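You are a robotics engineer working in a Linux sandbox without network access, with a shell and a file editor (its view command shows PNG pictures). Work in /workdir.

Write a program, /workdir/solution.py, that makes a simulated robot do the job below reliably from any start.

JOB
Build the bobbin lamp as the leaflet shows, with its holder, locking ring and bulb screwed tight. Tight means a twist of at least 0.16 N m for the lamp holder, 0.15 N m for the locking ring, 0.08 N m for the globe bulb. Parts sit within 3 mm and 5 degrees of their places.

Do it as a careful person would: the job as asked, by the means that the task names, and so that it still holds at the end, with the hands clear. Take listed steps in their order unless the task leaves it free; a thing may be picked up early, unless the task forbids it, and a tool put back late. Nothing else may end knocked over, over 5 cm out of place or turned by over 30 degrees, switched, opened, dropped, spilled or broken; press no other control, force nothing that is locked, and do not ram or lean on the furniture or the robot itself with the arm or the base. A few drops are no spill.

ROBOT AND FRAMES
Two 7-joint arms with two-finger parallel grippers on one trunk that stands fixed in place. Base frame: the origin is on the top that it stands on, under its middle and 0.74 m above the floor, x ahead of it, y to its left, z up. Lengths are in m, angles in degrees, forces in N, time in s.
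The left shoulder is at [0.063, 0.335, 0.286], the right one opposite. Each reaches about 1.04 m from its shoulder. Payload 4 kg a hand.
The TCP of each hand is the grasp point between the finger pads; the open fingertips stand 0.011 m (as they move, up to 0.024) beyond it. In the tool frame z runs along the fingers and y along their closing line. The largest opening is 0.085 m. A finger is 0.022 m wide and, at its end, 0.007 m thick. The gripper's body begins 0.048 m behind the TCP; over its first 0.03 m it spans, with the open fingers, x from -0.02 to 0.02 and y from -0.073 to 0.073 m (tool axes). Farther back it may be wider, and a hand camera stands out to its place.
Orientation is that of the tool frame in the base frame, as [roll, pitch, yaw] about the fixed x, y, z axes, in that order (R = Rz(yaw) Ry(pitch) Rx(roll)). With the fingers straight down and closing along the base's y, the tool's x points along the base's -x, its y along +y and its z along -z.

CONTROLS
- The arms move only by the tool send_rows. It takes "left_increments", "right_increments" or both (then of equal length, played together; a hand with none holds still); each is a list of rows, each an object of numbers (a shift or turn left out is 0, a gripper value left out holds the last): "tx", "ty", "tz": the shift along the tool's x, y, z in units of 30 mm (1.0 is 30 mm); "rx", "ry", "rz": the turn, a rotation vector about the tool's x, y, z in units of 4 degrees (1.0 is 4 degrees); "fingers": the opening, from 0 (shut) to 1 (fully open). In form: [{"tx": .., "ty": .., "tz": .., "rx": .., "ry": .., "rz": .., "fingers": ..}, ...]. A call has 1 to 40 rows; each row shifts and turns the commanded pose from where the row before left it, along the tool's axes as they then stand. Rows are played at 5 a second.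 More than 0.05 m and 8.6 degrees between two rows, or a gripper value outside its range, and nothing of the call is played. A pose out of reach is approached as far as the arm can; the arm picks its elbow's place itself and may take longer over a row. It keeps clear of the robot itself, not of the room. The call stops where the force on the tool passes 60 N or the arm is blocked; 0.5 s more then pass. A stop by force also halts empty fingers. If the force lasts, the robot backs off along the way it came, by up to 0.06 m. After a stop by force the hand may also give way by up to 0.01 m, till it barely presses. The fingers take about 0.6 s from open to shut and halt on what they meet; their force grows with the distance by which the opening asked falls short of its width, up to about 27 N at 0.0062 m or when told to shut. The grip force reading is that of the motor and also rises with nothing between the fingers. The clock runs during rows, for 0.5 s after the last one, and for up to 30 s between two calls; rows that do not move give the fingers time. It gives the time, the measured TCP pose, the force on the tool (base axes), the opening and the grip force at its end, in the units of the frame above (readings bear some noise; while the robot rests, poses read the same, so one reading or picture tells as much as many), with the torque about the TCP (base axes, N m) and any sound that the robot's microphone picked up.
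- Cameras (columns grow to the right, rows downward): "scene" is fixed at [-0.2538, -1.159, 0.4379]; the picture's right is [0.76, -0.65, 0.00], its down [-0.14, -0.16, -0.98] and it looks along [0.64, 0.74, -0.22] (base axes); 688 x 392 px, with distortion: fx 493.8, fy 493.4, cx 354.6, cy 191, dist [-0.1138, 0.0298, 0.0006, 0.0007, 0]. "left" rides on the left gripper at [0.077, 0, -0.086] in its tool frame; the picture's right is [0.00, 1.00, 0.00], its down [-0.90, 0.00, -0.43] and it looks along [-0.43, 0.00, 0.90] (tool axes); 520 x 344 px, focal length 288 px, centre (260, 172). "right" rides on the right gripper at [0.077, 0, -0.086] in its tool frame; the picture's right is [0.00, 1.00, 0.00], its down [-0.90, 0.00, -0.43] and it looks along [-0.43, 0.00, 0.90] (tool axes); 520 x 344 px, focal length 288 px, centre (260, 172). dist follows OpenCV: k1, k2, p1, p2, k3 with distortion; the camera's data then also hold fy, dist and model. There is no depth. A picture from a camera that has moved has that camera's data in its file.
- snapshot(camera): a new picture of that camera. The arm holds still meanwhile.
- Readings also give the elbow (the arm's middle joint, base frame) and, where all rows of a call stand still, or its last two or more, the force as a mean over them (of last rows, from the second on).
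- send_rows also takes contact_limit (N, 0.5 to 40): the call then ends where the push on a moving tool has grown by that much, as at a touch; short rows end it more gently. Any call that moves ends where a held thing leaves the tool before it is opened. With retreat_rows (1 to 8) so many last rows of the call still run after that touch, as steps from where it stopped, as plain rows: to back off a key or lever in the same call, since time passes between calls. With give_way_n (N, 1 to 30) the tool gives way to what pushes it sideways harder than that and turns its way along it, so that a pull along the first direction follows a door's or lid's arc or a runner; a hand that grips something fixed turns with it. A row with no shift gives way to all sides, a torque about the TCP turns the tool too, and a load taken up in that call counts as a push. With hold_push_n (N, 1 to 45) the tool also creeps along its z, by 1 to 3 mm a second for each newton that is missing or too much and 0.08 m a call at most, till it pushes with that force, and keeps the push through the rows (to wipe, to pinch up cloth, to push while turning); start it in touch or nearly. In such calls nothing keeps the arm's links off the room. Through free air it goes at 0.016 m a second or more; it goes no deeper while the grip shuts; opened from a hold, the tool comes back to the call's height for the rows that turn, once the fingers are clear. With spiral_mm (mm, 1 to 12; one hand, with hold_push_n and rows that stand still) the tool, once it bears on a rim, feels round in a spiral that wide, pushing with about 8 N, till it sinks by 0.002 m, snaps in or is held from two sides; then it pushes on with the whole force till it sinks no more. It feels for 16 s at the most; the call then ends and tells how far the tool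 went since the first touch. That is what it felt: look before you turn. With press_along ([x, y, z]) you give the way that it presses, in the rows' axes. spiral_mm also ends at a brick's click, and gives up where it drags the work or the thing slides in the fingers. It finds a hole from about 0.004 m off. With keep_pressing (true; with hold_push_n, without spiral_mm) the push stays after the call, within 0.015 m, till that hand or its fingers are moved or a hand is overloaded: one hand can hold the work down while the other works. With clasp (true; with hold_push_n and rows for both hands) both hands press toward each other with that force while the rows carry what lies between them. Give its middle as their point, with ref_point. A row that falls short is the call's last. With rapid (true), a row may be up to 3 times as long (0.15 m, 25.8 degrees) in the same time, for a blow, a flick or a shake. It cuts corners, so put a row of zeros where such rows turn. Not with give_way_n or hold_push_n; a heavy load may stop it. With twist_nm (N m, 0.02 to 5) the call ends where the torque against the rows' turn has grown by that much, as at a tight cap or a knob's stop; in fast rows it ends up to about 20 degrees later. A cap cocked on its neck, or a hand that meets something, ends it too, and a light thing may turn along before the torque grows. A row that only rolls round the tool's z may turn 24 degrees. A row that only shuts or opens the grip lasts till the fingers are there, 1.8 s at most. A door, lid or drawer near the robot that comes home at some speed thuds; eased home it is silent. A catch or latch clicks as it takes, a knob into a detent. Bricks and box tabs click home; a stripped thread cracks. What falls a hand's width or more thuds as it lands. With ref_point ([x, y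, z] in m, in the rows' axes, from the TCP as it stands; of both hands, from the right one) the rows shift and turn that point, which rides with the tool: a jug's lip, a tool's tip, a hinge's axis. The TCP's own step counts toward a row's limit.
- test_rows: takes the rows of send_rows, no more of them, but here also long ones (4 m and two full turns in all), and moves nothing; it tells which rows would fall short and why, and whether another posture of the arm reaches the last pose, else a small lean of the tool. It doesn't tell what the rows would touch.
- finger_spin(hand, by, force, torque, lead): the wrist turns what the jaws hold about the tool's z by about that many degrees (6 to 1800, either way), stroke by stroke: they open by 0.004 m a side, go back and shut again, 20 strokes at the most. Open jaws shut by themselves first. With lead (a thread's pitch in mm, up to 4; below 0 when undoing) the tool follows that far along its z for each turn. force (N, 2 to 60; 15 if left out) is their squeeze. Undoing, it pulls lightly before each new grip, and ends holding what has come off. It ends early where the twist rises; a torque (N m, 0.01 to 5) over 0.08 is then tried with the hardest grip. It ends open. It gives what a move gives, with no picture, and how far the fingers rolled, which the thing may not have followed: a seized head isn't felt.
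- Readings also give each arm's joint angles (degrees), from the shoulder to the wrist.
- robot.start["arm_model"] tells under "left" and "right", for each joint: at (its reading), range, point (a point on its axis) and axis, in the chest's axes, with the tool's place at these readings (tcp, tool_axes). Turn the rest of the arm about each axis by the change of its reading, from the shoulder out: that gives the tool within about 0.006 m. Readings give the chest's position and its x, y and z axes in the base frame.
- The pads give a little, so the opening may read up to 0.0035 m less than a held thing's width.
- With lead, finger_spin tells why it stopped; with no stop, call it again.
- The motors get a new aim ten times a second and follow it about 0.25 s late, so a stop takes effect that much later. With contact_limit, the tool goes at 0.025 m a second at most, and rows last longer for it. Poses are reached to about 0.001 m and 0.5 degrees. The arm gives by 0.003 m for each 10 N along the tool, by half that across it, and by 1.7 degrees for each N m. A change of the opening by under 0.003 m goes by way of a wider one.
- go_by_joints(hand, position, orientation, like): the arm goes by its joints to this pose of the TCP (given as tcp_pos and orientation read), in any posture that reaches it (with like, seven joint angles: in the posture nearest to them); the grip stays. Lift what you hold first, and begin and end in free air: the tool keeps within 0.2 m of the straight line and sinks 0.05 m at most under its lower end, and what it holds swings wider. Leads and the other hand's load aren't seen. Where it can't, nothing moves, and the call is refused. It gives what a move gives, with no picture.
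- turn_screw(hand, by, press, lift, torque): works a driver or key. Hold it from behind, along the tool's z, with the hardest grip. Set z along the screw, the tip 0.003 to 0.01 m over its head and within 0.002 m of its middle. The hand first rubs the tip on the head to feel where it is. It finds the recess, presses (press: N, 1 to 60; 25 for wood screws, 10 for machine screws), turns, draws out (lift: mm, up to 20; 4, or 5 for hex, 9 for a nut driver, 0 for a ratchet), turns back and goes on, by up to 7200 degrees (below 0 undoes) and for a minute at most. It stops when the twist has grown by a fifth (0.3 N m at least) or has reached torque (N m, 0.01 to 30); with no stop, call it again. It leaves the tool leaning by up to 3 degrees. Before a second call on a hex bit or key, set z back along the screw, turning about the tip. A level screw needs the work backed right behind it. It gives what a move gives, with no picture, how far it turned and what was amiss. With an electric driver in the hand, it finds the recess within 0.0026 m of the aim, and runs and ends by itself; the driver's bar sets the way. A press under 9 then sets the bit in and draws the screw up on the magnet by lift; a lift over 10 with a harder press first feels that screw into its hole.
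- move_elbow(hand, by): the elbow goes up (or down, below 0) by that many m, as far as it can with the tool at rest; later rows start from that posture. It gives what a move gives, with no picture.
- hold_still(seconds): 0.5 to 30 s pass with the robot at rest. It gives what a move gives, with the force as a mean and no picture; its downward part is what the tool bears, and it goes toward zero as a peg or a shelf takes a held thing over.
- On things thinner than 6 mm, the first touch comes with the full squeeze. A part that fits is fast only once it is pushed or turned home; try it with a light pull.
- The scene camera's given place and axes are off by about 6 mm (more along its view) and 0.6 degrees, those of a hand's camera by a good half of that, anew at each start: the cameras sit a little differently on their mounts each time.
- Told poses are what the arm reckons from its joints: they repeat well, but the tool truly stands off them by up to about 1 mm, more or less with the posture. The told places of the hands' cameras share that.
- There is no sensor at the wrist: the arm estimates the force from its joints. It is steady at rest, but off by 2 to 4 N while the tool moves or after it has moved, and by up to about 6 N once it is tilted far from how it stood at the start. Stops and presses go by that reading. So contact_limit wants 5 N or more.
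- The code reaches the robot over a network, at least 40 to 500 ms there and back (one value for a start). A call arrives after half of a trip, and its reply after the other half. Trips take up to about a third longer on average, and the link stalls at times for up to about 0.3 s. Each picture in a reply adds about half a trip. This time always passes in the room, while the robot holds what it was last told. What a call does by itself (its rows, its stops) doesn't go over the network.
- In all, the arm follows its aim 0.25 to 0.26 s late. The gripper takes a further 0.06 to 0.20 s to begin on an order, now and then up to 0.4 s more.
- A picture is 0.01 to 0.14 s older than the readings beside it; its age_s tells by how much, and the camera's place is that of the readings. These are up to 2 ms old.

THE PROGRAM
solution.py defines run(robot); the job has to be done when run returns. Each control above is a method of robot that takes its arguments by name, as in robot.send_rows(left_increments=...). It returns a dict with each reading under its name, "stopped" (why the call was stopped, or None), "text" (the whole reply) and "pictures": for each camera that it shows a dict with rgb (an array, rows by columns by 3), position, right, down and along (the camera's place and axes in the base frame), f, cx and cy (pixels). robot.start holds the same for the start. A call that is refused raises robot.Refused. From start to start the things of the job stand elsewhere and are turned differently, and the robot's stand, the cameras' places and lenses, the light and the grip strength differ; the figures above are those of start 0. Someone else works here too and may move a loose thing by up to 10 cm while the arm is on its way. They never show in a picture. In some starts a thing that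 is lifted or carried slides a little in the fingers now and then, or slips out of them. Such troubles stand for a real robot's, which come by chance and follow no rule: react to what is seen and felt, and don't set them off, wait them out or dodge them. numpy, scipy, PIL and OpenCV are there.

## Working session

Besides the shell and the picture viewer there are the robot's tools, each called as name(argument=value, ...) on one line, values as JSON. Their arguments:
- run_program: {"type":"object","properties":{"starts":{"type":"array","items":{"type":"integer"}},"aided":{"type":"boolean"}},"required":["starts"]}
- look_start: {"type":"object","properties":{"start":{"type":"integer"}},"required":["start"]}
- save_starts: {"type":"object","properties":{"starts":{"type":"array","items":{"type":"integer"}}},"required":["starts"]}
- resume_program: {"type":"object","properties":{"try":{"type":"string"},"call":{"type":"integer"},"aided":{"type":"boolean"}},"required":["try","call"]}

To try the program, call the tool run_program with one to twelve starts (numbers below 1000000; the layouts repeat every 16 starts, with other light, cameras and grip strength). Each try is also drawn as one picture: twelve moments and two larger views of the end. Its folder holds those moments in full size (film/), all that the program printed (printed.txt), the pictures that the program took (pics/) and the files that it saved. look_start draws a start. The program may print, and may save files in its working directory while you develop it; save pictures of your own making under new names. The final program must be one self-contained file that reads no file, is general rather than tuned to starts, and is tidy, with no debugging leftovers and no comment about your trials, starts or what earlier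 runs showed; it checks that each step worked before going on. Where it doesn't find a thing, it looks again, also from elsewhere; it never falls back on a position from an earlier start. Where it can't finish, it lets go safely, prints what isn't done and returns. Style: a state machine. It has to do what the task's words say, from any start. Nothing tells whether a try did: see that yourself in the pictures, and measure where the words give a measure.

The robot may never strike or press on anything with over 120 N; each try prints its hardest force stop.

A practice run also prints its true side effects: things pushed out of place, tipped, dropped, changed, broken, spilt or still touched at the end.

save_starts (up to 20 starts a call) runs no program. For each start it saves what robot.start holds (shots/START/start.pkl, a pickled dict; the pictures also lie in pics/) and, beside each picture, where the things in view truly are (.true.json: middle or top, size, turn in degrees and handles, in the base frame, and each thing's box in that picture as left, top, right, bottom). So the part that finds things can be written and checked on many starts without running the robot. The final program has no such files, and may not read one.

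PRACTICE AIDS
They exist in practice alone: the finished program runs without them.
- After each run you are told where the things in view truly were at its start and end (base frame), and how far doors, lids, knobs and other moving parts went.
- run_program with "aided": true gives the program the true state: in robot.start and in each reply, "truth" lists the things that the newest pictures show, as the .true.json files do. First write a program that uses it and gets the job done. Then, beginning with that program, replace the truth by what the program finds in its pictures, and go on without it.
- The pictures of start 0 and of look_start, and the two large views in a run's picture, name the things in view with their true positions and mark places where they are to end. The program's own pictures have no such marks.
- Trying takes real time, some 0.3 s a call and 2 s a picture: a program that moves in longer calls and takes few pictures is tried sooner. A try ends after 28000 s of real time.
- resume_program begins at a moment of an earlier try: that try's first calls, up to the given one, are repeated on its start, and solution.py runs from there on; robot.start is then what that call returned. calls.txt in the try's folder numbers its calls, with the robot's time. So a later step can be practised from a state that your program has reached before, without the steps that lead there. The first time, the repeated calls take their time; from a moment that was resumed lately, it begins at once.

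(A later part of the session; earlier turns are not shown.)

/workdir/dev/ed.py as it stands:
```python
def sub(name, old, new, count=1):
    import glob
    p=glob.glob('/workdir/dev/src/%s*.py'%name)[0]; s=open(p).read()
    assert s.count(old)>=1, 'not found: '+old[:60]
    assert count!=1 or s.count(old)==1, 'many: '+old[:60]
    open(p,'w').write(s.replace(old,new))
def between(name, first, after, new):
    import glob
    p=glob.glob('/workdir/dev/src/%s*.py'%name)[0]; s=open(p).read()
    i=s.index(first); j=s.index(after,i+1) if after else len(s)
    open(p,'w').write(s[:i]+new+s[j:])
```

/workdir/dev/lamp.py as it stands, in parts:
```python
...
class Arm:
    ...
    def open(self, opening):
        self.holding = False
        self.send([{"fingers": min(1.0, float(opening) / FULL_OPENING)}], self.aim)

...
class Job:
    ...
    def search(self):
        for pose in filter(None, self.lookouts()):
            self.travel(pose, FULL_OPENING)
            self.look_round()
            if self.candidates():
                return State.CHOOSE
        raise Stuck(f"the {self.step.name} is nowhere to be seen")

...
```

run_program(starts=[16,18,19,20,21,22,23,24,25,26,27,29], aided=true)

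```text
start 16: the program ran to its end; ended at 719 s after 292 calls; force stops 0; side effects: none; picture: runs/022_start16/film.png
truly, at the start (base frame, m): wooden bobbin middle [0.533, -0.025, 0.02], turned 65.0 degrees; brass spacer middle [0.45, -0.276, 0.024], turned 0.0 degrees; wooden bobbin middle [0.28, -0.048, 0.022], turned 160.0 degrees; brass spacer middle [0.39, -0.276, 0.024], turned 0.0 degrees; wooden bobbin middle [0.366, -0.133, 0.022], turned 138.0 degrees; brass spacer middle [0.33, -0.276, 0.024], turned 0.0 degrees; wooden bobbin middle [0.646, -0.29, 0.022], turned -61.0 degrees; brass spacer middle [0.27, -0.276, 0.024], turned 0.0 degrees; wooden bobbin middle [0.391, -0.022, 0.017], turned -178.0 degrees; neck collar middle [0.483, -0.368, 0.006], turned 142.0 degrees; leaf shade middle [0.943, -0.081, 0.06], turned -38.0 degrees; lamp holder middle [0.911, -0.246, 0.041], turned 13.0 degrees; locking ring middle [0.515, -0.299, 0.018], turned 39.0 degrees; globe bulb middle [0.624, -0.046, 0.05], turned 7.0 degrees; lamp leaflet middle [0.605, 0.18, 0.133], turned 2.0 degrees; lamp plinth middle [0.58, -0.151, 0.103], turned 0.0 degrees
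truly, at the end (base frame, m): wooden bobbin middle [0.58, -0.151, 0.05], turned 97.0 degrees; brass spacer middle [0.581, -0.152, 0.064], turned -102.0 degrees; wooden bobbin middle [0.581, -0.152, 0.078], turned 138.0 degrees; brass spacer middle [0.581, -0.151, 0.092], turned 8.0 degrees; wooden bobbin middle [0.581, -0.152, 0.106], turned 158.0 degrees; brass spacer middle [0.581, -0.151, 0.119], turned -1.0 degrees; wooden bobbin middle [0.58, -0.152, 0.133], turned -55.0 degrees; brass spacer middle [0.581, -0.151, 0.147], turned 51.0 degrees; wooden bobbin middle [0.58, -0.152, 0.161], turned 73.0 degrees; leaf shade middle [0.58, -0.151, 0.241], turned -9.0 degrees; locking ring middle [0.58, -0.151, 0.226], turned 123.0 degrees; globe bulb middle [0.58, -0.151, 0.263], turned 142.0 degrees; lamp leaflet middle [0.605, 0.18, 0.133], turned 2.0 degrees; lamp plinth middle [0.58, -0.151, 0.103], turned -3.0 degrees
The lamp is built.

start 18: the program ran to its end; ended at 797 s after 296 calls; force stops 0; side effects: none; picture: runs/022_start18/film.png
truly, at the start (base frame, m): wooden bobbin middle [0.401, -0.36, 0.01], turned -118.0 degrees; brass spacer middle [0.45, -0.276, 0.024], turned 0.0 degrees; wooden bobbin middle [0.267, -0.36, 0.01], turned -143.0 degrees; brass spacer middle [0.39, -0.276, 0.024], turned 0.0 degrees; wooden bobbin middle [0.577, -0.017, 0.016], turned 144.0 degrees; brass spacer middle [0.33, -0.276, 0.024], turned 0.0 degrees; wooden bobbin middle [0.509, -0.294, 0.022], turned -142.0 degrees; brass spacer middle [0.27, -0.276, 0.024], turned 0.0 degrees; wooden bobbin middle [0.195, -0.319, 0.022], turned 120.0 degrees; neck collar middle [0.252, -0.2, 0.018], turned -120.0 degrees; leaf shade middle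 [0.972, -0.144, 0.061], turned -110.0 degrees; lamp holder middle [0.645, -0.052, 0.041], turned 178.0 degrees; locking ring middle [0.603, -0.337, 0.016], turned 22.0 degrees; globe bulb middle [0.756, -0.363, 0.038], turned 67.0 degrees; lamp plinth middle [0.58, -0.151, 0.103], turned 0.0 degrees; lamp board middle [0.58, -0.181, 0.015], turned 0.0 degrees
truly, at the end (base frame, m): wooden bobbin middle [0.579, -0.152, 0.05], turned 168.0 degrees; brass spacer middle [0.579, -0.152, 0.064], turned 41.0 degrees; wooden bobbin middle [0.58, -0.151, 0.078], turned -107.0 degrees; brass spacer middle [0.579, -0.152, 0.092], turned -17.0 degrees; wooden bobbin middle [0.579, -0.152, 0.106], turned 82.0 degrees; brass spacer middle [0.579, -0.152, 0.119], turned 6.0 degrees; wooden bobbin middle [0.579, -0.152, 0.133], turned -136.0 degrees; brass spacer middle [0.579, -0.152, 0.147], turned 51.0 degrees; wooden bobbin middle [0.579, -0.152, 0.161], turned 53.0 degrees; leaf shade middle [0.579, -0.152, 0.241], turned -71.0 degrees; lamp holder middle [0.579, -0.152, 0.214], turned 171.0 degrees; locking ring middle [0.579, -0.152, 0.226], turned 97.0 degrees; globe bulb middle [0.579, -0.152, 0.263], turned 74.0 degrees; lamp leaflet middle [0.532, 0.193, 0.133], turned -6.0 degrees; lamp plinth middle [0.579, -0.152, 0.103], turned -1.0 degrees
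The lamp is built.

start 19: the program ran to its end; ended at 836 s after 294 calls; force stops 0; side effects: none; picture: runs/022_start19/film.png
truly, at the start (base frame, m): wooden bobbin middle [0.201, -0.269, 0.022], turned 80.0 degrees; brass spacer middle [0.45, -0.276, 0.024], turned 0.0 degrees; wooden bobbin middle [0.185, -0.139, 0.022], turned -46.0 degrees; brass spacer middle [0.39, -0.276, 0.024], turned 0.0 degrees; wooden bobbin middle [0.265, -0.034, 0.022], turned -21.0 degrees; brass spacer middle [0.33, -0.276, 0.024], turned 0.0 degrees; wooden bobbin middle [0.598, -0.359, 0.01], turned 155.0 degrees; brass spacer middle [0.27, -0.276, 0.024], turned 0.0 degrees; wooden bobbin middle [0.429, -0.011, 0.01], turned 128.0 degrees; neck collar middle [0.257, -0.33, 0.018], turned -40.0 degrees; leaf shade middle [0.937, -0.203, 0.061], turned -88.0 degrees; lamp holder middle [0.69, -0.344, 0.029], turned -138.0 degrees; locking ring middle [0.746, -0.087, 0.018], turned -9.0 degrees; globe bulb middle [0.584, -0.043, 0.05], turned -127.0 degrees; lamp leaflet middle [0.634, 0.139, 0.133], turned 1.0 degrees; lamp plinth middle [0.58, -0.151, 0.103], turned 0.0 degrees
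truly, at the end (base frame, m): wooden bobbin middle [0.58, -0.151, 0.05], turned -18.0 degrees; brass spacer middle [0.58, -0.151, 0.064], turned 12.0 degrees; wooden bobbin middle [0.58, -0.151, 0.078], turned -48.0 degrees; brass spacer middle [0.58, -0.152, 0.092], turned -18.0 degrees; wooden bobbin middle [0.58, -0.151, 0.106], turned -18.0 degrees; brass spacer middle [0.58, -0.151, 0.119], turned 5.0 degrees; wooden bobbin middle [0.58, -0.152, 0.133], turned 103.0 degrees; brass spacer middle [0.58, -0.151, 0.147], turned 5.0 degrees; wooden bobbin middle [0.58, -0.151, 0.161], turned 35.0 degrees; neck collar middle [0.58, -0.152, 0.177], turned 21.0 degrees; leaf shade middle [0.58, -0.151, 0.241], turned -58.0 degrees; lamp holder middle [0.58, -0.151, 0.214], turned -157.0 degrees; locking ring middle [0.58, -0.151, 0.226], turned 6.0 degrees; globe bulb middle [0.58, -0.151, 0.263], turned 16.0 degrees; lamp leaflet middle [0.634, 0.139, 0.133], turned 1.0 degrees; lamp plinth middle [0.58, -0.151, 0.103], turned -3.0 degrees
The lamp is built.

start 20: the program ran to its end; ended at 532 s after 248 calls; force stops 0; side effects: none; picture: runs/022_start20/film.png
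truly, at the start (base frame, m): wooden bobbin middle [0.188, -0.208, 0.022], turned -171.0 degrees; brass spacer middle [0.45, -0.276, 0.024], turned 0.0 degrees; wooden bobbin middle [0.588, -0.052, 0.022], turned -3.0 degrees; brass spacer middle [0.39, -0.276, 0.024], turned 0.0 degrees; wooden bobbin middle [0.692, -0.145, 0.022], turned 89.0 degrees; brass spacer middle [0.33, -0.276, 0.024], turned 0.0 degrees; wooden bobbin middle [0.535, -0.289, 0.022], turned -81.0 degrees; brass spacer middle [0.27, -0.276, 0.024], turned 0.0 degrees; wooden bobbin middle [0.247, -0.056, 0.022], turned 69.0 degrees; neck collar middle [0.648, -0.058, 0.018], turned 108.0 degrees; leaf shade middle [0.972, -0.097, 0.059], turned -9.0 degrees; lamp holder middle [0.6, -0.285, 0.041], turned -2.0 degrees; locking ring middle [0.925, -0.247, 0.018], turned -49.0 degrees; globe bulb middle [0.621, -0.353, 0.038], turned -71.0 degrees; lamp leaflet middle [0.553, 0.161, 0.133], turned 2.0 degrees; lamp plinth middle [0.58, -0.151, 0.103], turned 0.0 degrees
truly, at the end (base frame, m): wooden bobbin middle [0.58, -0.152, 0.05], turned 62.0 degrees; brass spacer middle [0.58, -0.152, 0.064], turned 25.0 degrees; wooden bobbin middle [0.579, -0.152, 0.078], turned -56.0 degrees; brass spacer middle [0.579, -0.153, 0.092], turned 20.0 degrees; wooden bobbin middle [0.579, -0.152, 0.106], turned 134.0 degrees; brass spacer middle [0.579, -0.152, 0.119], turned -3.0 degrees; wooden bobbin middle [0.58, -0.152, 0.133], turned -75.0 degrees; brass spacer middle [0.579, -0.152, 0.147], turned 4.0 degrees; wooden bobbin middle [0.579, -0.152, 0.161], turned 55.0 degrees; neck collar middle [0.579, -0.153, 0.177], turned 104.0 degrees; leaf shade middle [0.802, -0.084, 0.061], turned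 -53.0 degrees; lamp holder middle [0.58, -0.152, 0.214], turned 3.0 degrees; locking ring middle [0.925, -0.247, 0.018], turned -49.0 degrees; globe bulb middle [0.621, -0.353, 0.038], turned -71.0 degrees; lamp leaflet middle [0.553, 0.161, 0.133], turned 2.0 degrees; lamp plinth middle [0.58, -0.152, 0.103], turned 1.0 degrees
Stopped, as the arm does not get through. Not done: shade, locking ring, globe bulb.

start 21: the program ran to its end; ended at 812 s after 294 calls; force stops 0; side effects: none; picture: runs/022_start21/film.png
truly, at the start (base frame, m): wooden bobbin middle [0.357, -0.043, 0.022], turned 69.0 degrees; brass spacer middle [0.45, -0.276, 0.024], turned 0.0 degrees; wooden bobbin middle [0.249, -0.212, 0.022], turned -43.0 degrees; brass spacer middle [0.39, -0.276, 0.024], turned 0.0 degrees; wooden bobbin middle [0.723, -0.361, 0.01], turned 97.0 degrees; brass spacer middle [0.33, -0.276, 0.024], turned 0.0 degrees; wooden bobbin middle [0.57, -0.305, 0.022], turned -101.0 degrees; brass spacer middle [0.27, -0.276, 0.024], turned 0.0 degrees; wooden bobbin middle [0.228, -0.032, 0.022], turned 163.0 degrees; neck collar middle [0.275, -0.37, 0.006], turned 11.0 degrees; leaf shade middle [0.911, -0.081, 0.061], turned -14.0 degrees; lamp holder middle [0.411, -0.137, 0.041], turned 5.0 degrees; locking ring middle [0.634, -0.295, 0.018], turned 25.0 degrees; globe bulb middle [0.739, -0.045, 0.05], turned -71.0 degrees; lamp plinth middle [0.58, -0.151, 0.103], turned 0.0 degrees; lamp leaflet middle [0.585, 0.206, 0.133], turned -8.0 degrees
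truly, at the end (base frame, m): wooden bobbin middle [0.58, -0.152, 0.05], turned 14.0 degrees; brass spacer middle [0.58, -0.151, 0.064], turned 22.0 degrees; wooden bobbin middle [0.58, -0.152, 0.078], turned -17.0 degrees; brass spacer middle [0.58, -0.152, 0.092], turned 12.0 degrees; wooden bobbin middle [0.58, -0.152, 0.106], turned 42.0 degrees; brass spacer middle [0.581, -0.151, 0.119], turned 5.0 degrees; wooden bobbin middle [0.581, -0.152, 0.133], turned -108.0 degrees; brass spacer middle [0.58, -0.151, 0.147], turned 3.0 degrees; wooden bobbin middle [0.581, -0.152, 0.161], turned 144.0 degrees; leaf shade middle [0.58, -0.151, 0.241], turned 3.0 degrees; lamp holder middle [0.58, -0.151, 0.214], turned -2.0 degrees; locking ring middle [0.58, -0.151, 0.226], turned 56.0 degrees; globe bulb middle [0.58, -0.151, 0.263], turned -65.0 degrees; lamp leaflet middle [0.585, 0.206, 0.133], turned -8.0 degrees; lamp plinth middle [0.58, -0.151, 0.103], turned -3.0 degrees
The lamp is built.

start 22: the program ran to its end; ended at 983 s after 408 calls; force stops 0; side effects: none; picture: runs/022_start22/film.png
truly, at the start (base frame, m): wooden bobbin middle [0.187, -0.244, 0.022], turned 160.0 degrees; brass spacer middle [0.45, -0.276, 0.024], turned 0.0 degrees; wooden bobbin middle [0.372, -0.074, 0.022], turned -98.0 degrees; brass spacer middle [0.39, -0.276, 0.024], turned 0.0 degrees; wooden bobbin middle [0.464, -0.208, 0.022], turned -27.0 degrees; brass spacer middle [0.33, -0.276, 0.024], turned 0.0 degrees; wooden bobbin middle [0.469, -0.111, 0.022], turned 108.0 degrees; brass spacer middle [0.27, -0.276, 0.024], turned 0.0 degrees; wooden bobbin middle [0.367, -0.172, 0.022], turned -175.0 degrees; neck collar middle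 [0.249, -0.235, 0.018], turned 83.0 degrees; leaf shade middle [0.9, -0.241, 0.061], turned 117.0 degrees; lamp holder middle [0.602, -0.365, 0.029], turned -180.0 degrees; locking ring middle [0.682, -0.027, 0.016], turned 150.0 degrees; globe bulb middle [0.528, -0.317, 0.05], turned 179.0 degrees; lamp leaflet middle [0.653, 0.147, 0.133], turned 0.0 degrees; lamp plinth middle [0.58, -0.151, 0.103], turned 0.0 degrees
truly, at the end (base frame, m): wooden bobbin middle [0.58, -0.151, 0.05], turned 67.0 degrees; brass spacer middle [0.581, -0.151, 0.064], turned 19.0 degrees; wooden bobbin middle [0.581, -0.151, 0.078], turned -101.0 degrees; brass spacer middle [0.58, -0.151, 0.092], turned 8.0 degrees; wooden bobbin middle [0.58, -0.151, 0.106], turned -33.0 degrees; brass spacer middle [0.581, -0.151, 0.119], turned 5.0 degrees; wooden bobbin middle [0.58, -0.152, 0.133], turned 102.0 degrees; brass spacer middle [0.581, -0.151, 0.147], turned -8.0 degrees; wooden bobbin middle [0.581, -0.151, 0.161], turned 177.0 degrees; leaf shade middle [0.58, -0.151, 0.241], turned 162.0 degrees; lamp holder middle [0.58, -0.151, 0.214], turned -178.0 degrees; locking ring middle [0.58, -0.151, 0.226], turned 120.0 degrees; globe bulb middle [0.58, -0.151, 0.263], turned -164.0 degrees; lamp plinth middle [0.58, -0.151, 0.103], turned -3.0 degrees; lamp leaflet middle [0.653, 0.147, 0.133], turned 0.0 degrees
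locking ring: the grip missed
The lamp is built.

start 23: the program ran to its end; ended at 850 s after 291 calls; force stops 0; side effects: none; picture: runs/022_start23/film.png
truly, at the start (base frame, m): wooden bobbin middle [0.472, -0.023, 0.019], turned 28.0 degrees; brass spacer middle [0.45, -0.276, 0.024], turned 0.0 degrees; wooden bobbin middle [0.286, -0.339, 0.019], turned 78.0 degrees; brass spacer middle [0.39, -0.276, 0.024], turned 0.0 degrees; wooden bobbin middle [0.434, -0.339, 0.018], turned 148.0 degrees; brass spacer middle [0.33, -0.276, 0.024], turned 0.0 degrees; wooden bobbin middle [0.699, -0.105, 0.022], turned -171.0 degrees; brass spacer middle [0.27, -0.276, 0.024], turned 0.0 degrees; wooden bobbin middle [0.192, -0.201, 0.022], turned -140.0 degrees; neck collar middle [0.307, -0.045, 0.018], turned -112.0 degrees; leaf shade middle [0.941, -0.196, 0.061], turned -41.0 degrees; lamp holder middle [0.409, -0.132, 0.041], turned -88.0 degrees; locking ring middle [0.513, -0.258, 0.018], turned -134.0 degrees; globe bulb middle [0.623, -0.021, 0.038], turned 33.0 degrees; lamp leaflet middle [0.635, 0.155, 0.133], turned -2.0 degrees; lamp plinth middle [0.58, -0.151, 0.103], turned 0.0 degrees
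truly, at the end (base frame, m): wooden bobbin middle [0.58, -0.151, 0.05], turned 33.0 degrees; brass spacer middle [0.58, -0.151, 0.064], turned -25.0 degrees; wooden bobbin middle [0.581, -0.15, 0.078], turned -105.0 degrees; brass spacer middle [0.581, -0.15, 0.092], turned -18.0 degrees; wooden bobbin middle [0.581, -0.151, 0.106], turned -115.0 degrees; brass spacer middle [0.581, -0.151, 0.119], turned 12.0 degrees; wooden bobbin middle [0.58, -0.151, 0.133], turned -172.0 degrees; brass spacer middle [0.581, -0.151, 0.147], turned 1.0 degrees; wooden bobbin middle [0.581, -0.151, 0.161], turned -126.0 degrees; leaf shade middle [0.58, -0.151, 0.241], turned -10.0 degrees; lamp holder middle [0.58, -0.151, 0.214], turned -99.0 degrees; locking ring middle [0.58, -0.151, 0.226], turned 18.0 degrees; globe bulb middle [0.58, -0.151, 0.263], turned -57.0 degrees; lamp leaflet middle [0.635, 0.155, 0.133], turned -2.0 degrees; lamp plinth middle [0.58, -0.151, 0.103], turned -3.0 degrees
The lamp is built.

start 24: the program ran to its end; ended at 805 s after 296 calls; force stops 0; side effects: none; picture: runs/022_start24/film.png
truly, at the start (base frame, m): wooden bobbin middle [0.694, -0.081, 0.022], turned -114.0 degrees; brass spacer middle [0.45, -0.276, 0.024], turned 0.0 degrees; wooden bobbin middle [0.537, -0.04, 0.022], turned -178.0 degrees; brass spacer middle [0.39, -0.276, 0.024], turned 0.0 degrees; wooden bobbin middle [0.197, -0.187, 0.022], turned 55.0 degrees; brass spacer middle [0.33, -0.276, 0.024], turned 0.0 degrees; wooden bobbin middle [0.26, -0.02, 0.016], turned 125.0 degrees; brass spacer middle [0.27, -0.276, 0.024], turned 0.0 degrees; wooden bobbin middle [0.528, -0.343, 0.016], turned -77.0 degrees; neck collar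 middle [0.339, -0.064, 0.018], turned -169.0 degrees; leaf shade middle [0.975, -0.135, 0.061], turned 69.0 degrees; lamp holder middle [0.519, -0.27, 0.041], turned 110.0 degrees; locking ring middle [0.861, -0.302, 0.018], turned 44.0 degrees; globe bulb middle [0.634, -0.35, 0.038], turned -86.0 degrees; lamp leaflet middle [0.499, 0.164, 0.133], turned -2.0 degrees; lamp plinth middle [0.58, -0.151, 0.103], turned 0.0 degrees
truly, at the end (base frame, m): wooden bobbin middle [0.58, -0.151, 0.05], turned -139.0 degrees; brass spacer middle [0.581, -0.151, 0.064], turned 11.0 degrees; wooden bobbin middle [0.581, -0.151, 0.078], turned 161.0 degrees; brass spacer middle [0.58, -0.15, 0.092], turned 11.0 degrees; wooden bobbin middle [0.58, -0.151, 0.106], turned 73.0 degrees; brass spacer middle [0.58, -0.151, 0.119], turned -17.0 degrees; wooden bobbin middle [0.58, -0.15, 0.133], turned 38.0 degrees; brass spacer middle [0.58, -0.15, 0.147], turned 4.0 degrees; wooden bobbin middle [0.58, -0.15, 0.161], turned 4.0 degrees; neck collar middle [0.58, -0.15, 0.177], turned 173.0 degrees; leaf shade middle [0.58, -0.151, 0.241], turned 106.0 degrees; lamp holder middle [0.58, -0.151, 0.214], turned 112.0 degrees; globe bulb middle [0.58, -0.151, 0.263], turned -38.0 degrees; lamp leaflet middle [0.499, 0.164, 0.133], turned -2.0 degrees; lamp plinth middle [0.58, -0.151, 0.103], turned -3.0 degrees
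The lamp is built.

start 25: the program ran to its end; ended at 831 s after 330 calls; force stops 0; side effects: none; picture: runs/022_start25/film.png
truly, at the start (base frame, m): wooden bobbin middle [0.182, -0.212, 0.022], turned 38.0 degrees; brass spacer middle [0.45, -0.276, 0.024], turned 0.0 degrees; wooden bobbin middle [0.54, -0.022, 0.018], turned -65.0 degrees; brass spacer middle [0.39, -0.276, 0.024], turned 0.0 degrees; wooden bobbin middle [0.604, -0.27, 0.022], turned 154.0 degrees; brass spacer middle [0.33, -0.276, 0.024], turned 0.0 degrees; wooden bobbin middle [0.331, -0.146, 0.022], turned -101.0 degrees; brass spacer middle [0.27, -0.276, 0.024], turned 0.0 degrees; wooden bobbin middle [0.517, -0.249, 0.022], turned -140.0 degrees; neck collar middle [0.6, -0.367, 0.006], turned 68.0 degrees; leaf shade middle [0.973, -0.11, 0.061], turned -107.0 degrees; lamp holder middle [0.701, -0.316, 0.041], turned -19.0 degrees; locking ring middle [0.789, -0.152, 0.018], turned -74.0 degrees; globe bulb middle [0.737, -0.043, 0.05], turned -7.0 degrees; lamp plinth middle [0.58, -0.151, 0.103], turned 0.0 degrees; lamp leaflet middle [0.58, 0.172, 0.133], turned 6.0 degrees
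truly, at the end (base frame, m): wooden bobbin middle [0.581, -0.151, 0.05], turned -89.0 degrees; brass spacer middle [0.58, -0.15, 0.064], turned 10.0 degrees; wooden bobbin middle [0.58, -0.15, 0.078], turned -129.0 degrees; brass spacer middle [0.58, -0.15, 0.092], turned 12.0 degrees; wooden bobbin middle [0.58, -0.15, 0.106], turned 152.0 degrees; brass spacer middle [0.58, -0.151, 0.119], turned 3.0 degrees; wooden bobbin middle [0.58, -0.15, 0.133], turned -108.0 degrees; brass spacer middle [0.579, -0.151, 0.147], turned 38.0 degrees; wooden bobbin middle [0.58, -0.15, 0.161], turned -159.0 degrees; neck collar middle [0.58, -0.15, 0.177], turned 72.0 degrees; leaf shade middle [0.58, -0.151, 0.241], turned -175.0 degrees; lamp holder middle [0.58, -0.151, 0.214], turned -16.0 degrees; locking ring middle [0.58, -0.151, 0.226], turned -67.0 degrees; globe bulb middle [0.58, -0.151, 0.263], turned -1.0 degrees; lamp leaflet middle [0.58, 0.172, 0.133], turned 6.0 degrees; lamp plinth middle [0.58, -0.151, 0.103], turned -3.0 degrees
shade: it does not go on
shade: it does not go on
shade: it does not go on
shade: it does not go on
The lamp is built.

start 26: the program ran to its end; ended at 491 s after 349 calls; force stops 0; side effects: none; picture: runs/022_start26/film.png
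truly, at the start (base frame, m): wooden bobbin middle [0.398, -0.075, 0.022], turned -68.0 degrees; brass spacer middle [0.45, -0.276, 0.024], turned 0.0 degrees; wooden bobbin middle [0.185, -0.295, 0.022], turned -76.0 degrees; brass spacer middle [0.39, -0.276, 0.024], turned 0.0 degrees; wooden bobbin middle [0.64, -0.038, 0.022], turned 107.0 degrees; brass spacer middle [0.33, -0.276, 0.024], turned 0.0 degrees; wooden bobbin middle [0.48, -0.015, 0.015], turned 128.0 degrees; brass spacer middle [0.27, -0.276, 0.024], turned 0.0 degrees; wooden bobbin middle [0.24, -0.189, 0.022], turned 136.0 degrees; neck collar middle [0.46, -0.318, 0.018], turned -93.0 degrees; leaf shade middle [0.932, -0.121, 0.061], turned -85.0 degrees; lamp holder middle [0.485, -0.109, 0.041], turned -93.0 degrees; locking ring middle [0.733, -0.265, 0.018], turned -139.0 degrees; globe bulb middle [0.788, -0.148, 0.05], turned -85.0 degrees; lamp leaflet middle [0.693, 0.158, 0.133], turned 8.0 degrees; lamp plinth middle [0.58, -0.151, 0.103], turned 0.0 degrees
truly, at the end (base frame, m): wooden bobbin middle [0.579, -0.151, 0.05], turned -125.0 degrees; brass spacer middle [0.58, -0.15, 0.064], turned 46.0 degrees; wooden bobbin middle [0.185, -0.295, 0.022], turned -76.0 degrees; brass spacer middle [0.39, -0.276, 0.024], turned 0.0 degrees; wooden bobbin middle [0.64, -0.038, 0.022], turned 107.0 degrees; brass spacer middle [0.33, -0.276, 0.024], turned 0.0 degrees; wooden bobbin middle [0.48, -0.015, 0.015], turned 128.0 degrees; brass spacer middle [0.27, -0.276, 0.024], turned 0.0 degrees; wooden bobbin middle [0.24, -0.189, 0.022], turned 136.0 degrees; neck collar middle [0.46, -0.318, 0.018], turned -93.0 degrees; leaf shade middle [0.932, -0.121, 0.061], turned -85.0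 degrees; lamp holder middle [0.485, -0.109, 0.041], turned -93.0 degrees; locking ring middle [0.733, -0.265, 0.018], turned -139.0 degrees; globe bulb middle [0.788, -0.148, 0.05], turned -85.0 degrees; lamp plinth middle [0.58, -0.151, 0.103], turned 0.0 degrees
Stopped, as it makes no headway. Not done: cream bobbin, second spacer, red bobbin, third spacer, green bobbin, fourth spacer, pink bobbin, neck collar, lamp holder, shade, locking ring, globe bulb.

start 27: the program ran to its end; ended at 778 s after 294 calls; force stops 0; side effects: none; picture: runs/022_start27/film.png
truly, at the start (base frame, m): wooden bobbin middle [0.558, -0.033, 0.022], turned 85.0 degrees; brass spacer middle [0.45, -0.276, 0.024], turned 0.0 degrees; wooden bobbin middle [0.254, -0.339, 0.018], turned 126.0 degrees; brass spacer middle [0.39, -0.276, 0.024], turned 0.0 degrees; wooden bobbin middle [0.469, -0.175, 0.022], turned -92.0 degrees; brass spacer middle [0.33, -0.276, 0.024], turned 0.0 degrees; wooden bobbin middle [0.397, -0.075, 0.022], turned 166.0 degrees; brass spacer middle [0.27, -0.276, 0.024], turned 0.0 degrees; wooden bobbin middle [0.195, -0.216, 0.022], turned -1.0 degrees; neck collar middle [0.337, -0.033, 0.018], turned -105.0 degrees; leaf shade middle [0.893, -0.067, 0.061], turned -128.0 degrees; lamp holder middle [0.884, -0.26, 0.041], turned -167.0 degrees; locking ring middle [0.764, -0.357, 0.006], turned -53.0 degrees; globe bulb middle [0.68, -0.165, 0.05], turned 78.0 degrees; lamp leaflet middle [0.518, 0.167, 0.133], turned -17.0 degrees; lamp plinth middle [0.58, -0.151, 0.103], turned 0.0 degrees
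truly, at the end (base frame, m): wooden bobbin middle [0.579, -0.151, 0.05], turned 42.0 degrees; wooden bobbin middle [0.58, -0.15, 0.078], turned -98.0 degrees; brass spacer middle [0.58, -0.151, 0.092], turned 12.0 degrees; wooden bobbin middle [0.58, -0.15, 0.106], turned -125.0 degrees; brass spacer middle [0.58, -0.151, 0.119], turned 6.0 degrees; wooden bobbin middle [0.58, -0.15, 0.133], turned 161.0 degrees; brass spacer middle [0.58, -0.15, 0.147], turned 4.0 degrees; wooden bobbin middle [0.58, -0.15, 0.161], turned 27.0 degrees; neck collar middle [0.58, -0.15, 0.177], turned -142.0 degrees; leaf shade middle [0.58, -0.151, 0.241], turned -105.0 degrees; locking ring middle [0.58, -0.151, 0.226], turned -127.0 degrees; globe bulb middle [0.58, -0.151, 0.263], turned 71.0 degrees; lamp leaflet middle [0.518, 0.167, 0.133], turned -17.0 degrees; lamp plinth middle [0.58, -0.151, 0.103], turned -3.0 degrees
The lamp is built.

start 29: the program ran to its end; ended at 812 s after 319 calls; force stops 0; side effects: none; picture: runs/022_start29/film.png
truly, at the start (base frame, m): wooden bobbin middle [0.172, -0.273, 0.019], turned -9.0 degrees; brass spacer middle [0.45, -0.276, 0.024], turned 0.0 degrees; wooden bobbin middle [0.391, -0.1, 0.022], turned -4.0 degrees; brass spacer middle [0.39, -0.276, 0.024], turned 0.0 degrees; wooden bobbin middle [0.488, -0.341, 0.017], turned 0.0 degrees; brass spacer middle [0.33, -0.276, 0.024], turned 0.0 degrees; wooden bobbin middle [0.302, -0.036, 0.022], turned -12.0 degrees; brass spacer middle [0.27, -0.276, 0.024], turned 0.0 degrees; wooden bobbin middle [0.181, -0.109, 0.022], turned 5.0 degrees; neck collar middle [0.636, -0.317, 0.018], turned 50.0 degrees; leaf shade middle [0.903, -0.272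, 0.061], turned -131.0 degrees; lamp holder middle [0.524, 0.043, 0.019], turned -1.0 degrees; locking ring middle [0.69, -0.153, 0.018], turned -109.0 degrees; globe bulb middle [0.537, -0.274, 0.05], turned 22.0 degrees; lamp plinth middle [0.58, -0.151, 0.103], turned 0.0 degrees; lamp leaflet middle [0.632, 0.19, 0.133], turned 11.0 degrees
truly, at the end (base frame, m): wooden bobbin middle [0.581, -0.151, 0.05], turned 69.0 degrees; brass spacer middle [0.58, -0.15, 0.064], turned -14.0 degrees; wooden bobbin middle [0.58, -0.15, 0.078], turned -14.0 degrees; brass spacer middle [0.58, -0.15, 0.092], turned -14.0 degrees; wooden bobbin middle [0.58, -0.151, 0.106], turned 112.0 degrees; brass spacer middle [0.581, -0.151, 0.119], turned -9.0 degrees; wooden bobbin middle [0.58, -0.15, 0.133], turned -30.0 degrees; brass spacer middle [0.58, -0.151, 0.147], turned 42.0 degrees; neck collar middle [0.58, -0.151, 0.177], turned 54.0 degrees; leaf shade middle [0.58, -0.151, 0.241], turned -142.0 degrees; lamp holder middle [0.58, -0.151, 0.214], turned 21.0 degrees; locking ring middle [0.58, -0.151, 0.226], turned -118.0 degrees; globe bulb middle [0.58, -0.151, 0.263], turned -145.0 degrees; lamp leaflet middle [0.632, 0.19, 0.133], turned 11.0 degrees; lamp plinth middle [0.58, -0.151, 0.103], turned -3.0 degrees
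second spacer: no free grasp, looking again
The lamp is built.
```

```bash
cd /workdir; grep -h "real" runs/022*/log.txt | tr '\n' ';'; echo; cut -c1-330 runs/022_start20/log.txt | awk '/CHOOSE shade/{f=1} f' | head -40; echo; cut -c1-200 runs/022_start26/log.txt | awk '/CHOOSE cream/{f=1} f' | head -24
```

```text
  719 real 2155 s, cpu 35 s;  796 real 2155 s, cpu 36 s;  836 real 2516 s, cpu 32 s;  532 real 1508 s, cpu 34 s;  812 real 2316 s, cpu 33 s;  983 real 2459 s, cpu 48 s;  849 real 2467 s, cpu 35 s;  805 real 2342 s, cpu 35 s;  831 real 2761 s, cpu 33 s;  491 real 782 s, cpu 88 s;  778 real 2223 s, cpu 29 s;  812 real 2428 s, cpu 37 s;
  478 CHOOSE shade #227 q3=30
  478 APPROACH shade #227 q3=30
  478    plan a-50 roll1 held(-38.7,-84.0,41.5) way(0.0,0.0,1.0)
  486    #229 seen True (974,-97,59) s0.65 err(1.6,-0.2,0.4) tilt 7/6
  486 CLOSE_IN shade #229 
  486    plan a-50 roll10 held(-38.7,84.0,41.5) way(-0.6,-0.4,0.7)
  488    #231 seen True (973,-98,60) s0.77 err(0.8,-1.3,1.4) tilt 6/6
  492 GRASP shade #232 q3=-11
  493    shut w5.6 off (0.4,0.3,-0.4)
  497 CARRY shade #236 q3=-10
  502    #237 send_rows (638.5,-64.7,370.4) F (-0.8,-2.2,0.5) w5.6 q (53,54,32,30,23,100,-86) right hand out of reach, approached as far as the arm can: row 21 (row 21: the arm would meet the other arm; short by 0.01 m and 3.0 degrees) 
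  508    #239 send_rows (630.2,-66.8,381.4) F (-0.7,-2.4,-0.6) w5.6 q (57,74,140,30,-72,115,-61) right hand out of reach, approached as far as the arm can: row 3 (row 3: the arm would meet the other arm; short by 0.01 m and 1.0 degrees) 
  510    #241 send_rows (629.1,-65.7,390.8) F (-1.2,-1.0,-0.9) w5.6 q (59,71,129,30,-60,111,-63) right hand out of reach, approached as far as the arm can: row 3 (row 3: the arm would meet the other arm; short by 0.003 m and 0.0 degrees) 
  511 GIVE_UP shade #242 q3=127
  511 SET_DOWN shade #242 q3=127
  516    #243 move_elbow (629.3,-66.7,430.8) F (-0.1,-2.7,-0.1) w5.6 q (50,53,24,21,33,108,-86) right hand out of reach, approached as far as the arm can: row 1 
  523    open at (220.2,70.4,62.8) F (-2.9,-3.4,3.5)
  526 LEAVE shade #247 q3=16
  532 real 1508 s, cpu 34 s

  108 CHOOSE cream #53 
  108 APPROACH cream #53 
  108    plan a30 roll5 held(0.0,0.0,17.4) way(0.0,0.0,1.0)
  114    #55 seen True (185,-295,23) s0.54 err(0.1,-0.4,0.6) tilt 0/0
  114 CLOSE_IN cream #55 
  114    plan a30 roll4 held(3.0,0.0,14.9) way(0.0,0.0,1.0)
  116    #57 seen False (185,-295,23) s0.54 err(0.1,-0.4,0.6) tilt 0/0
  119 APPROACH cream #58 
  120    #60 seen True (185,-295,23) s0.55 err(-0.2,-0.3,0.7) tilt 0/0
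  120 CLOSE_IN cream #60 
  123    #62 seen False (185,-295,23) s0.55 err(-0.2,-0.3,0.7) tilt 0/0
  125 APPROACH cream #63 
  126    #65 seen True (185,-295,23) s0.56 err(0.0,-0.4,0.6) tilt 0/0
  126 CLOSE_IN cream #65 
  129    #67 seen False (185,-295,23) s0.56 err(0.0,-0.4,0.6) tilt 0/0
  131 APPROACH cream #68 
  132    #70 seen True (185,-295,23) s0.58 err(-0.0,-0.1,0.7) tilt 0/0
  132 CLOSE_IN cream #70 
  135    #72 seen False (185,-295,23) s0.58 err(-0.0,-0.1,0.7) tilt 0/0
  137 APPROACH cream #73 
  139    #75 seen True (185,-295,23) s0.58 err(-0.0,-0.3,0.7) tilt 0/0
  139 CLOSE_IN cream #75 
  141    #77 seen False (185,-295,23) s0.58 err(-0.0,-0.3,0.7) tilt 0/0
  144 APPROACH cream #78 
```

```bash
cd /workdir && cut -c1-200 runs/022_start25/log.txt | awk '/CHOOSE shade/{f=1} /CHOOSE ring/{f=0} f' | grep -v "INSERT\|CARRY\|post" | head -50; for s in 16 18 19 20 21 22 23 24 25 27 29; do echo -n "$s: "; awk '/^ *[0-9]+ [A-Z_]+ /{st=$2; k=$3} /APPROACH/{a[k]++} /SEARCH|SET_DOWN|RECOVER/{printf "%s(%s) ",$2,k} /first touch/{printf "spiral(%s) ",k} /move_elbow/{printf "elbow(%s) ",k} /reach/{printf "reach(%s) ",k} /heard/{printf "heard(%s) ",k} /seen False/{printf "unseen(%s) ",k} /sits False/{printf "nosit(%s) ",k}' runs/022_start$s/log.txt | tr ' ' '\n' | uniq -c | awk '{printf "%s%s ", $2, ($1>1? "x"$1:"")}' | cut -c1-420; echo; done
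```

```text
  464 CHOOSE shade #221 q3=24
  464 APPROACH shade #221 q3=24
  464    plan a-50 roll-8 held(-38.7,-84.0,41.5) way(-0.7,0.0,0.7)
  470    #223 seen True (972,-107,61) s0.70 err(-1.2,1.1,1.0) tilt 7/8
  470 CLOSE_IN shade #223 
  473    #225 seen True (971,-107,62) s0.70 err(-2.3,0.5,1.7) tilt 7/8
  476 GRASP shade #226 
  478    shut w4.8 off (-0.5,-0.8,-0.0)
  486    #232 load True s0.80 (-38.0,-82.5,38.7) a-50 err(-0.8,-0.8,1.2) tilt 1/1 w4.8
  488    #234 bring (0.5,0.1,0.5) to 270.0 F (1.0,-0.4,-1.1)
  491    #235 send_rows (662.1,-154.9,321.0) F (1.9,-0.5,-0.1) w4.8 q (-24,52,-48,56,-14,75,86) stopped in row 10: TOUCH 
  491    #235 bring (1.1,0.0,4.2) to 262.0 F (1.9,-0.5,-0.1)
  496    #236 send_rows (668.7,-156.8,311.5) F (0.0,0.9,-0.1) w4.8 q (-22,56,-46,50,-15,81,82) the right tool went since the first touch: [0.0073, -0.0018, -0.0094] stopped in row 3: it sank and bears
  497    #237 send_rows (669.0,-157.2,311.0) F (0.3,-0.3,0.8) w4.8 q (-22,56,-46,50,-15,81,82) stopped in row 4: TOUCH 
  497    #237 bring (2.5,0.4,10.0) to 256.0 F (0.3,-0.3,0.8)
  497    #238 load True s0.77 (-34.2,-85.3,35.1) a-50 err(-0.3,-0.0,1.9) tilt 11/11 w4.8
  497   !! FAILED it does not go on
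  501    #240 move_elbow (668.2,-156.8,369.1) F (0.4,0.3,-1.0) w4.8 q (-12,49,-18,42,-38,93,86) right hand out of reach, approached as far as the arm can: row 1 
  502    #242 load True s0.77 (-36.0,-84.2,36.6) a-51 err(-0.1,-0.1,1.5) tilt 1/1 w4.8
  505    #244 bring (0.1,0.1,0.1) to 270.0 F (1.3,0.8,-1.8)
  507    #245 send_rows (661.9,-155.5,322.8) F (1.7,0.1,-0.2) w4.8 q (-14,45,-18,60,-39,79,101) stopped in row 9: TOUCH 
  507    #245 bring (1.2,0.3,5.9) to 262.0 F (1.7,0.1,-0.2)
  522    #246 send_rows (662.5,-152.3,317.7) F (0.9,-0.1,1.1) w5.1 q (-13,49,-19,52,-37,86,99) the right tool went since the first touch: [0.0011, 0.003, -0.0053] stopped in row 3: it sank and bears a
  523    #247 send_rows (663.5,-151.8,316.6) F (0.7,-1.1,1.9) w5.1 q (-13,50,-19,50,-36,87,98) stopped in row 5: TOUCH 
  523    #247 bring (-0.2,-2.9,10.1) to 256.0 F (0.7,-1.1,1.9)
  523    #248 load True s0.81 (-32.6,-86.3,34.0) a-51 err(-0.6,0.4,1.8) tilt 6/7 w5.1
  523   !! FAILED it does not go on
  527    #251 load True s0.80 (-35.7,-84.4,36.3) a-51 err(-0.0,-0.6,2.2) tilt 3/2 w4.8
  529    #253 bring (-0.4,0.4,-0.1) to 270.0 F (1.2,-0.7,-1.5)
  532    #254 send_rows (662.0,-150.5,323.4) F (1.9,0.9,-0.4) w4.8 q (-14,48,-21,55,-36,83,101) stopped in row 9: TOUCH 
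  532    #254 bring (1.4,-0.4,6.4) to 262.0 F (1.9,0.9,-0.4)
  536    #255 send_rows (667.1,-150.9,318.0) F (1.8,0.5,0.8) w4.8 q (-14,50,-20,51,-36,85,98) the right tool went since the first touch: [0.0055, -0.0005, -0.0053] stopped in row 3: it sank and bears 
  537    #256 send_rows (666.7,-150.9,318.4) F (3.1,1.0,-1.2) w4.8 q (-14,50,-20,51,-36,85,98) stopped in row 4: TOUCH 
  537    #256 bring (3.6,-0.3,11.3) to 256.0 F (3.1,1.0,-1.2)
  537    #257 load True s0.78 (-34.2,-85.4,34.9) a-51 err(0.3,-0.9,1.5) tilt 4/5 w4.8
  537   !! FAILED it does not go on
  540    #260 load True s0.77 (-35.9,-84.3,36.4) a-51 err(-0.7,0.4,1.8) tilt 1/1 w4.8
  543    #262 bring (0.1,-0.0,-0.1) to 270.0 F (1.1,1.0,-1.5)
  545    #263 send_rows (661.3,-148.1,323.3) F (2.2,0.1,0.7) w4.8 q (-14,49,-22,52,-35,84,100) stopped in row 8: TOUCH 
  545    #263 bring (0.6,-0.6,6.3) to 262.0 F (2.2,0.1,0.7)
  556    #264 send_rows (659.7,-146.2,316.7) F (0.5,0.3,2.8) w5.1 q (-13,52,-22,47,-34,89,98) the right tool went since the first touch: [-0.0011, 0.0019, -0.0066] stopped in row 3: it sank and bears 
  558    #265 send_rows (660.7,-145.9,315.7) F (1.9,0.2,3.5) w5.1 q (-13,53,-22,46,-34,90,98) stopped in row 6: TOUCH 
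  558    #265 bring (-3.1,-1.6,9.9) to 256.0 F (1.9,0.2,3.5)
  558    #266 load True s0.81 (-32.1,-86.7,32.9) a-51 err(-0.1,-0.2,1.3) tilt 7/8 w5.1
  558   !! FAILED it does not go on
  568    #269 load True s0.77 (-38.0,-84.3,38.2) a-51 err(-0.7,1.6,0.4) tilt 3/3 w4.8
  571    #271 bring (0.1,-0.4,-0.2) to 270.0 F (-1.0,-0.4,1.0)
  573    #272 send_rows (501.1,-175.8,322.8) F (-1.3,-0.6,2.2) w4.8 q (67,36,35,80,29,85,-107) stopped in row 9: TOUCH 
  573    #272 bring (-0.7,-0.4,2.8) to 262.0 F (-1.3,-0.6,2.2)
  592    #273 send_rows (491.1,-180.9,287.6) F (0.9,-2.9,7.0) w5.1 q (71,35,36,90,32,76,-118) the right tool went since the first touch: [-0.0098, -0.0044, -0.0101] 
16: elbow(spacer) reach(spacer) elbow(collar) reach(collar) 

18: spiral(cream) SEARCH(ring) 

19: spiral(blue) spiral(spacer)x2 spiral(red) spiral(spacer) spiral(green) spiral(spacer) spiral(collar) spiral(holder) spiral(shade) spiral(ring) 

20: spiral(spacer) spiral(red) unseen(pink)x2 spiral(collar) reach(shade)x3 SET_DOWN(shade) elbow(shade) reach(shade) 

21: heard(blue) unseen(cream) SEARCH(spacer) 

22: spiral(spacer)x2 spiral(red) spiral(spacer) spiral(green) spiral(spacer) spiral(holder) spiral(shade) unseen(ring)x4 SEARCH(ring) unseen(ring)x4 SEARCH(ring) elbow(ring) reach(ring) unseen(ring)x6 SEARCH(ring) unseen(ring)x2 SEARCH(ring) elbow(ring) reach(ring) unseen(ring) spiral(ring) 

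23: spiral(spacer)x3 spiral(green) spiral(spacer) spiral(pink) spiral(holder) spiral(shade) 

24: elbow(blue) reach(blue) spiral(spacer) SEARCH(spacer) spiral(spacer) spiral(red) spiral(spacer) spiral(holder) spiral(shade) spiral(ring) unseen(bulb) spiral(bulb) 

25: spiral(holder) spiral(shade) elbow(shade) reach(shade) spiral(shade)x4 elbow(ring) reach(ring) spiral(ring) 

27: elbow(cream) reach(cream) elbow(red) reach(red) spiral(shade) 

29: heard(blue) nosit(blue) spiral(spacer) SEARCH(spacer) spiral(spacer)x2 spiral(holder) unseen(shade)x2 SEARCH(shade) spiral(shade) SET_DOWN(ring) SEARCH(ring) spiral(ring) 
```

```bash
cd /workdir && cat > dev/ins.py <<'EOF'
# per insertion: hold tilt, first-touch stop (mm above the aim of the entry push), spiral shift, offset at release
import sys,re,glob
for f in sorted(sum([glob.glob('/workdir/runs/%s*/log.txt'%a.replace(':','_start')) for a in sys.argv[1:]],[])):
    out=[];cur=None
    for l in open(f):
        if ' load True' in l and (cur is None or 'load' not in cur): a=re.search(r' a(-?\d+)',l).group(1)
        if ' INSERT ' in l: cur=l.split()[2][:3]+'/a'+a+' ';nb=0
        elif cur is not None:
            if ' bring ' in l:
                nb+=1;v=re.search(r'\((.*?)\)',l).group(1).split(',')
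                if nb==2 and float(v[2])>1.2: cur+='^%.0f'%float(v[2])
            if 'first touch' in l: v=eval(re.search(r'touch: (\[.*?\])',l).group(1));cur+=' S(%.1f,%.1f)'%(v[0]*1e3,v[1]*1e3)
            if 'open at' in l: v=re.search(r'\((.*?)\)',l).group(1).split(',');out.append(cur+' o(%s,%s)'%(v[0],v[1]));cur=None
            if 'FAILED' in l: out.append(cur+' FAIL');cur=None
    print(f.split('/')[-2][-2:],' | '.join(out).replace('  ',' '))
EOF
python dev/ins.py 022:16 022:19 022:22 022:23 022:24 022:27 022:29; grep -h mount runs/022*/log.txt | cut -c1-90
```

```text
16 blu/a-39 o(-0.0,0.4) | spa/a-24 o(-0.8,0.4) | cre/a0 o(-0.2,-0.2) | spa/a-2 ^2 o(-1.2,0.7) | red/a-0 o(0.2,0.4) | spa/a8 ^2 o(-0.6,0.8) | gre/a-9 ^2 o(0.2,0.3) | spa/a20 o(-0.5,-0.5) | pin/a-38 o(0.3,0.4) | col/a2 o(-0.8,0.4) | hol/a-29 o(0.1,1.0) | sha/a-40 o(0.5,0.2) | rin/a-1 o(-0.6,1.0) | bul/a40 o(0.3,0.0)
19 blu/a29 ^6 S(-2.4,3.1) o(-2.1,2.7) | spa/a-3 ^6 S(-2.8,1.1) o(-2.0,0.7) | cre/a20 o(-0.4,0.7) | spa/a-3 ^5 S(-1.2,0.1) o(-1.5,0.8) | red/a-1 ^5 S(-2.5,0.2) o(-2.3,0.9) | spa/a8 ^4 S(-3.2,-0.8) o(-4.4,-0.1) | gre/a-9 ^5 S(-4.5,-0.2) o(-3.1,0.6) | spa/a8 ^6 S(-2.0,2.2) o(-2.1,1.6) | pin/a-10 o(-1.5,0.8) | col/a19 ^2 S(-4.4,-1.2) o(-5.3,-0.7) | hol/a-0 ^6 S(-2.3,1.5) o(-2.1,1.5) | sha/a-30 ^4 S(1.3,-3.8) o(-1.6,-0.8) | rin/a-11 ^6 S(-3.0,0.6) o(-2.2,1.6) | bul/a30 o(-0.0,0.3)
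22 blu/a31 o(-1.2,0.4) | spa/a-2 ^4 S(-0.8,0.1) o(-1.6,-0.0) | cre/a-0 o(-0.5,-0.3) | spa/a-3 ^5 S(-2.8,-0.2) o(-2.2,-0.1) | red/a-2 ^6 S(-2.5,-0.4) o(-2.2,-0.2) | spa/a7 ^5 S(-1.5,0.2) o(-2.0,0.3) | gre/a-1 ^4 S(-1.6,-0.8) o(-2.2,-0.5) | spa/a7 ^4 S(-0.5,-1.0) o(-1.9,-0.4) | pin/a-1 o(-0.6,0.4) | col/a9 o(-1.1,-0.2) | hol/a-1 ^6 S(-2.5,0.9) o(-2.1,0.1) | sha/a-20 ^4 S(3.0,-1.1) o(-1.7,-1.6) | rin/a-8 ^3 S(-1.9,-0.6) o(-1.7,-0.1) | bul/a0 o(-1.1,0.1)
23 blu/a-34 o(-0.8,-1.0) | spa/a-1 ^6 S(-2.3,-0.7) o(-1.7,0.3) | cre/a-24 o(-0.7,-0.1) | spa/a-1 ^3 S(-0.1,0.3) o(-0.7,0.3) | red/a-24 ^2 o(-0.7,-0.4) | spa/a8 ^3 S(0.1,-3.0) o(-1.4,-3.4) | gre/a-9 ^4 S(-3.3,-0.7) o(-2.5,-0.8) | spa/a8 ^4 S(-1.0,0.0) o(-1.5,0.1) | pin/a19 ^4 S(0.0,-0.1) o(-0.5,0.0) | col/a2 o(-1.6,-0.1) | hol/a-1 ^5 S(-2.8,-0.6) o(-2.2,-0.2) | sha/a-30 ^3 S(-0.1,-5.2) o(-0.7,-0.8) | rin/a8 o(-1.2,-0.7) | bul/a10 o(-0.7,0.7)
24 blu/a-9 o(-0.6,-1.1) | spa/a-2 ^2 S(-1.5,-0.4) o(-0.5,-0.7) | cre/a-14 ^4 o(-0.9,-0.3) | spa/a-2 ^5 S(-2.5,-2.1) o(-1.3,-1.5) | red/a19 ^2 S(-1.1,-1.8) o(-0.3,-1.2) | spa/a8 ^5 S(-2.1,-1.3) o(-1.7,-0.4) | gre/a-29 o(0.5,-0.2) | spa/a8 ^2 o(-1.0,-0.8) | pin/a-24 o(0.4,-0.5) | col/a2 ^2 o(-0.9,-0.4) | hol/a-1 ^5 S(-0.9,-2.2) o(-1.2,-1.4) | sha/a-40 ^3 S(2.4,-4.0) o(-0.1,-0.9) | rin/a-21 ^4 S(-1.6,-1.4) o(-0.7,-0.9) | bul/a0 ^2 S(-1.4,-1.2) o(-0.9,-1.5)
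27 blu/a-9 o(0.6,-0.2) | spa/a-2 o(-0.3,-0.4) | cre/a-22 o(-0.4,-0.7) | spa/a-3 o(0.1,-0.3) | red/a-1 o(-0.4,-0.4) | spa/a8 o(0.1,-0.6) | gre/a-1 o(0.2,-0.1) | spa/a8 o(-0.6,-0.2) | pin/a19 o(-0.1,0.0) | col/a-0 o(-0.3,-0.2) | hol/a-20 o(-0.3,-0.8) | sha/a-30 ^3 S(-1.5,-5.6) o(-2.2,-1.4) | rin/a-0 o(0.4,-0.4) | bul/a40 o(-0.1,-0.2)
29 blu/a52 o(-0.5,-0.2) | spa/a-3 ^4 S(-1.0,-0.3) o(-1.6,-1.9) | cre/a-0 o(0.3,-0.5) | spa/a-3 ^5 S(-1.1,-2.1) o(-0.6,-1.4) | red/a-24 o(-0.1,-1.6) | spa/a8 ^2 S(-0.3,-0.2) o(-1.1,-1.5) | gre/a-1 o(-0.8,-1.3) | spa/a19 o(-0.1,-1.2) | pin/a9 o(-0.0,-0.8) | col/a1 o(-1.0,-0.7) | hol/a93 ^5 S(-0.8,-3.0) o(-0.7,-2.7) | sha/a-20 ^3 S(-0.7,7.3) o(0.9,-0.1) | rin/a-1 ^4 S(-0.9,-0.9) o(-0.6,-1.8) | bul/a11 o(0.6,-0.4)
   29    mount (-0.1,0.6,-3.5,6.1,4.7,1.8) plinth (579.6,-151.8,0.0) col:0.83 spa:0.81 rin
   34    mount (-0.7,0.4,0.3,0.9,-2.2,-4.2) plinth (579.6,-151.8,0.0) hol:0.83 gre:0.80 bu
   31    mount (2.1,-3.0,-0.5,-3.9,1.2,-7.3) plinth (580.9,-151.6,0.0) blu:0.88 rin:0.88 s
   32    mount (4.1,1.8,-0.3,0.5,1.9,2.4) plinth (581.0,-152.3,0.0) rin:0.98 blu:0.95 gre:
   37    mount (-1.6,2.0,-3.2,0.9,-9.4,-0.2) plinth (580.2,-151.2,0.0) col:0.96 rin:0.93 g
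   30    mount (-0.4,-2.9,-11.3,-4.0,-2.5,-0.1) plinth (580.8,-152.1,0.0) blu:0.94 spa:0.8
   34    mount (-0.9,1.0,-3.6,-2.0,-0.0,-3.2) plinth (580.4,-150.5,0.0) rin:0.94 gre:0.91 
   32    mount (-1.4,3.6,9.3,5.1,0.4,-2.3) plinth (579.8,-150.3,0.0) rin:0.87 red:0.82 spa
   30    mount (-3.1,-2.4,2.7,2.3,-1.2,2.8) plinth (578.9,-150.1,0.0) blu:0.95 red:0.94 co
   34    mount (-1.5,-0.4,-5.3,-1.4,-1.5,2.2) plinth (579.6,-150.9,0.0) col:0.95 rin:0.94 
   34    mount (-3.3,-0.3,-7.1,4.4,-2.4,-1.4) plinth (579.6,-150.8,0.0) gre:0.87 red:0.86 
   30    mount (1.5,-2.6,2.6,-2.0,2.4,1.0) plinth (579.4,-150.3,0.0) rin:0.82 col:0.80 spa
```

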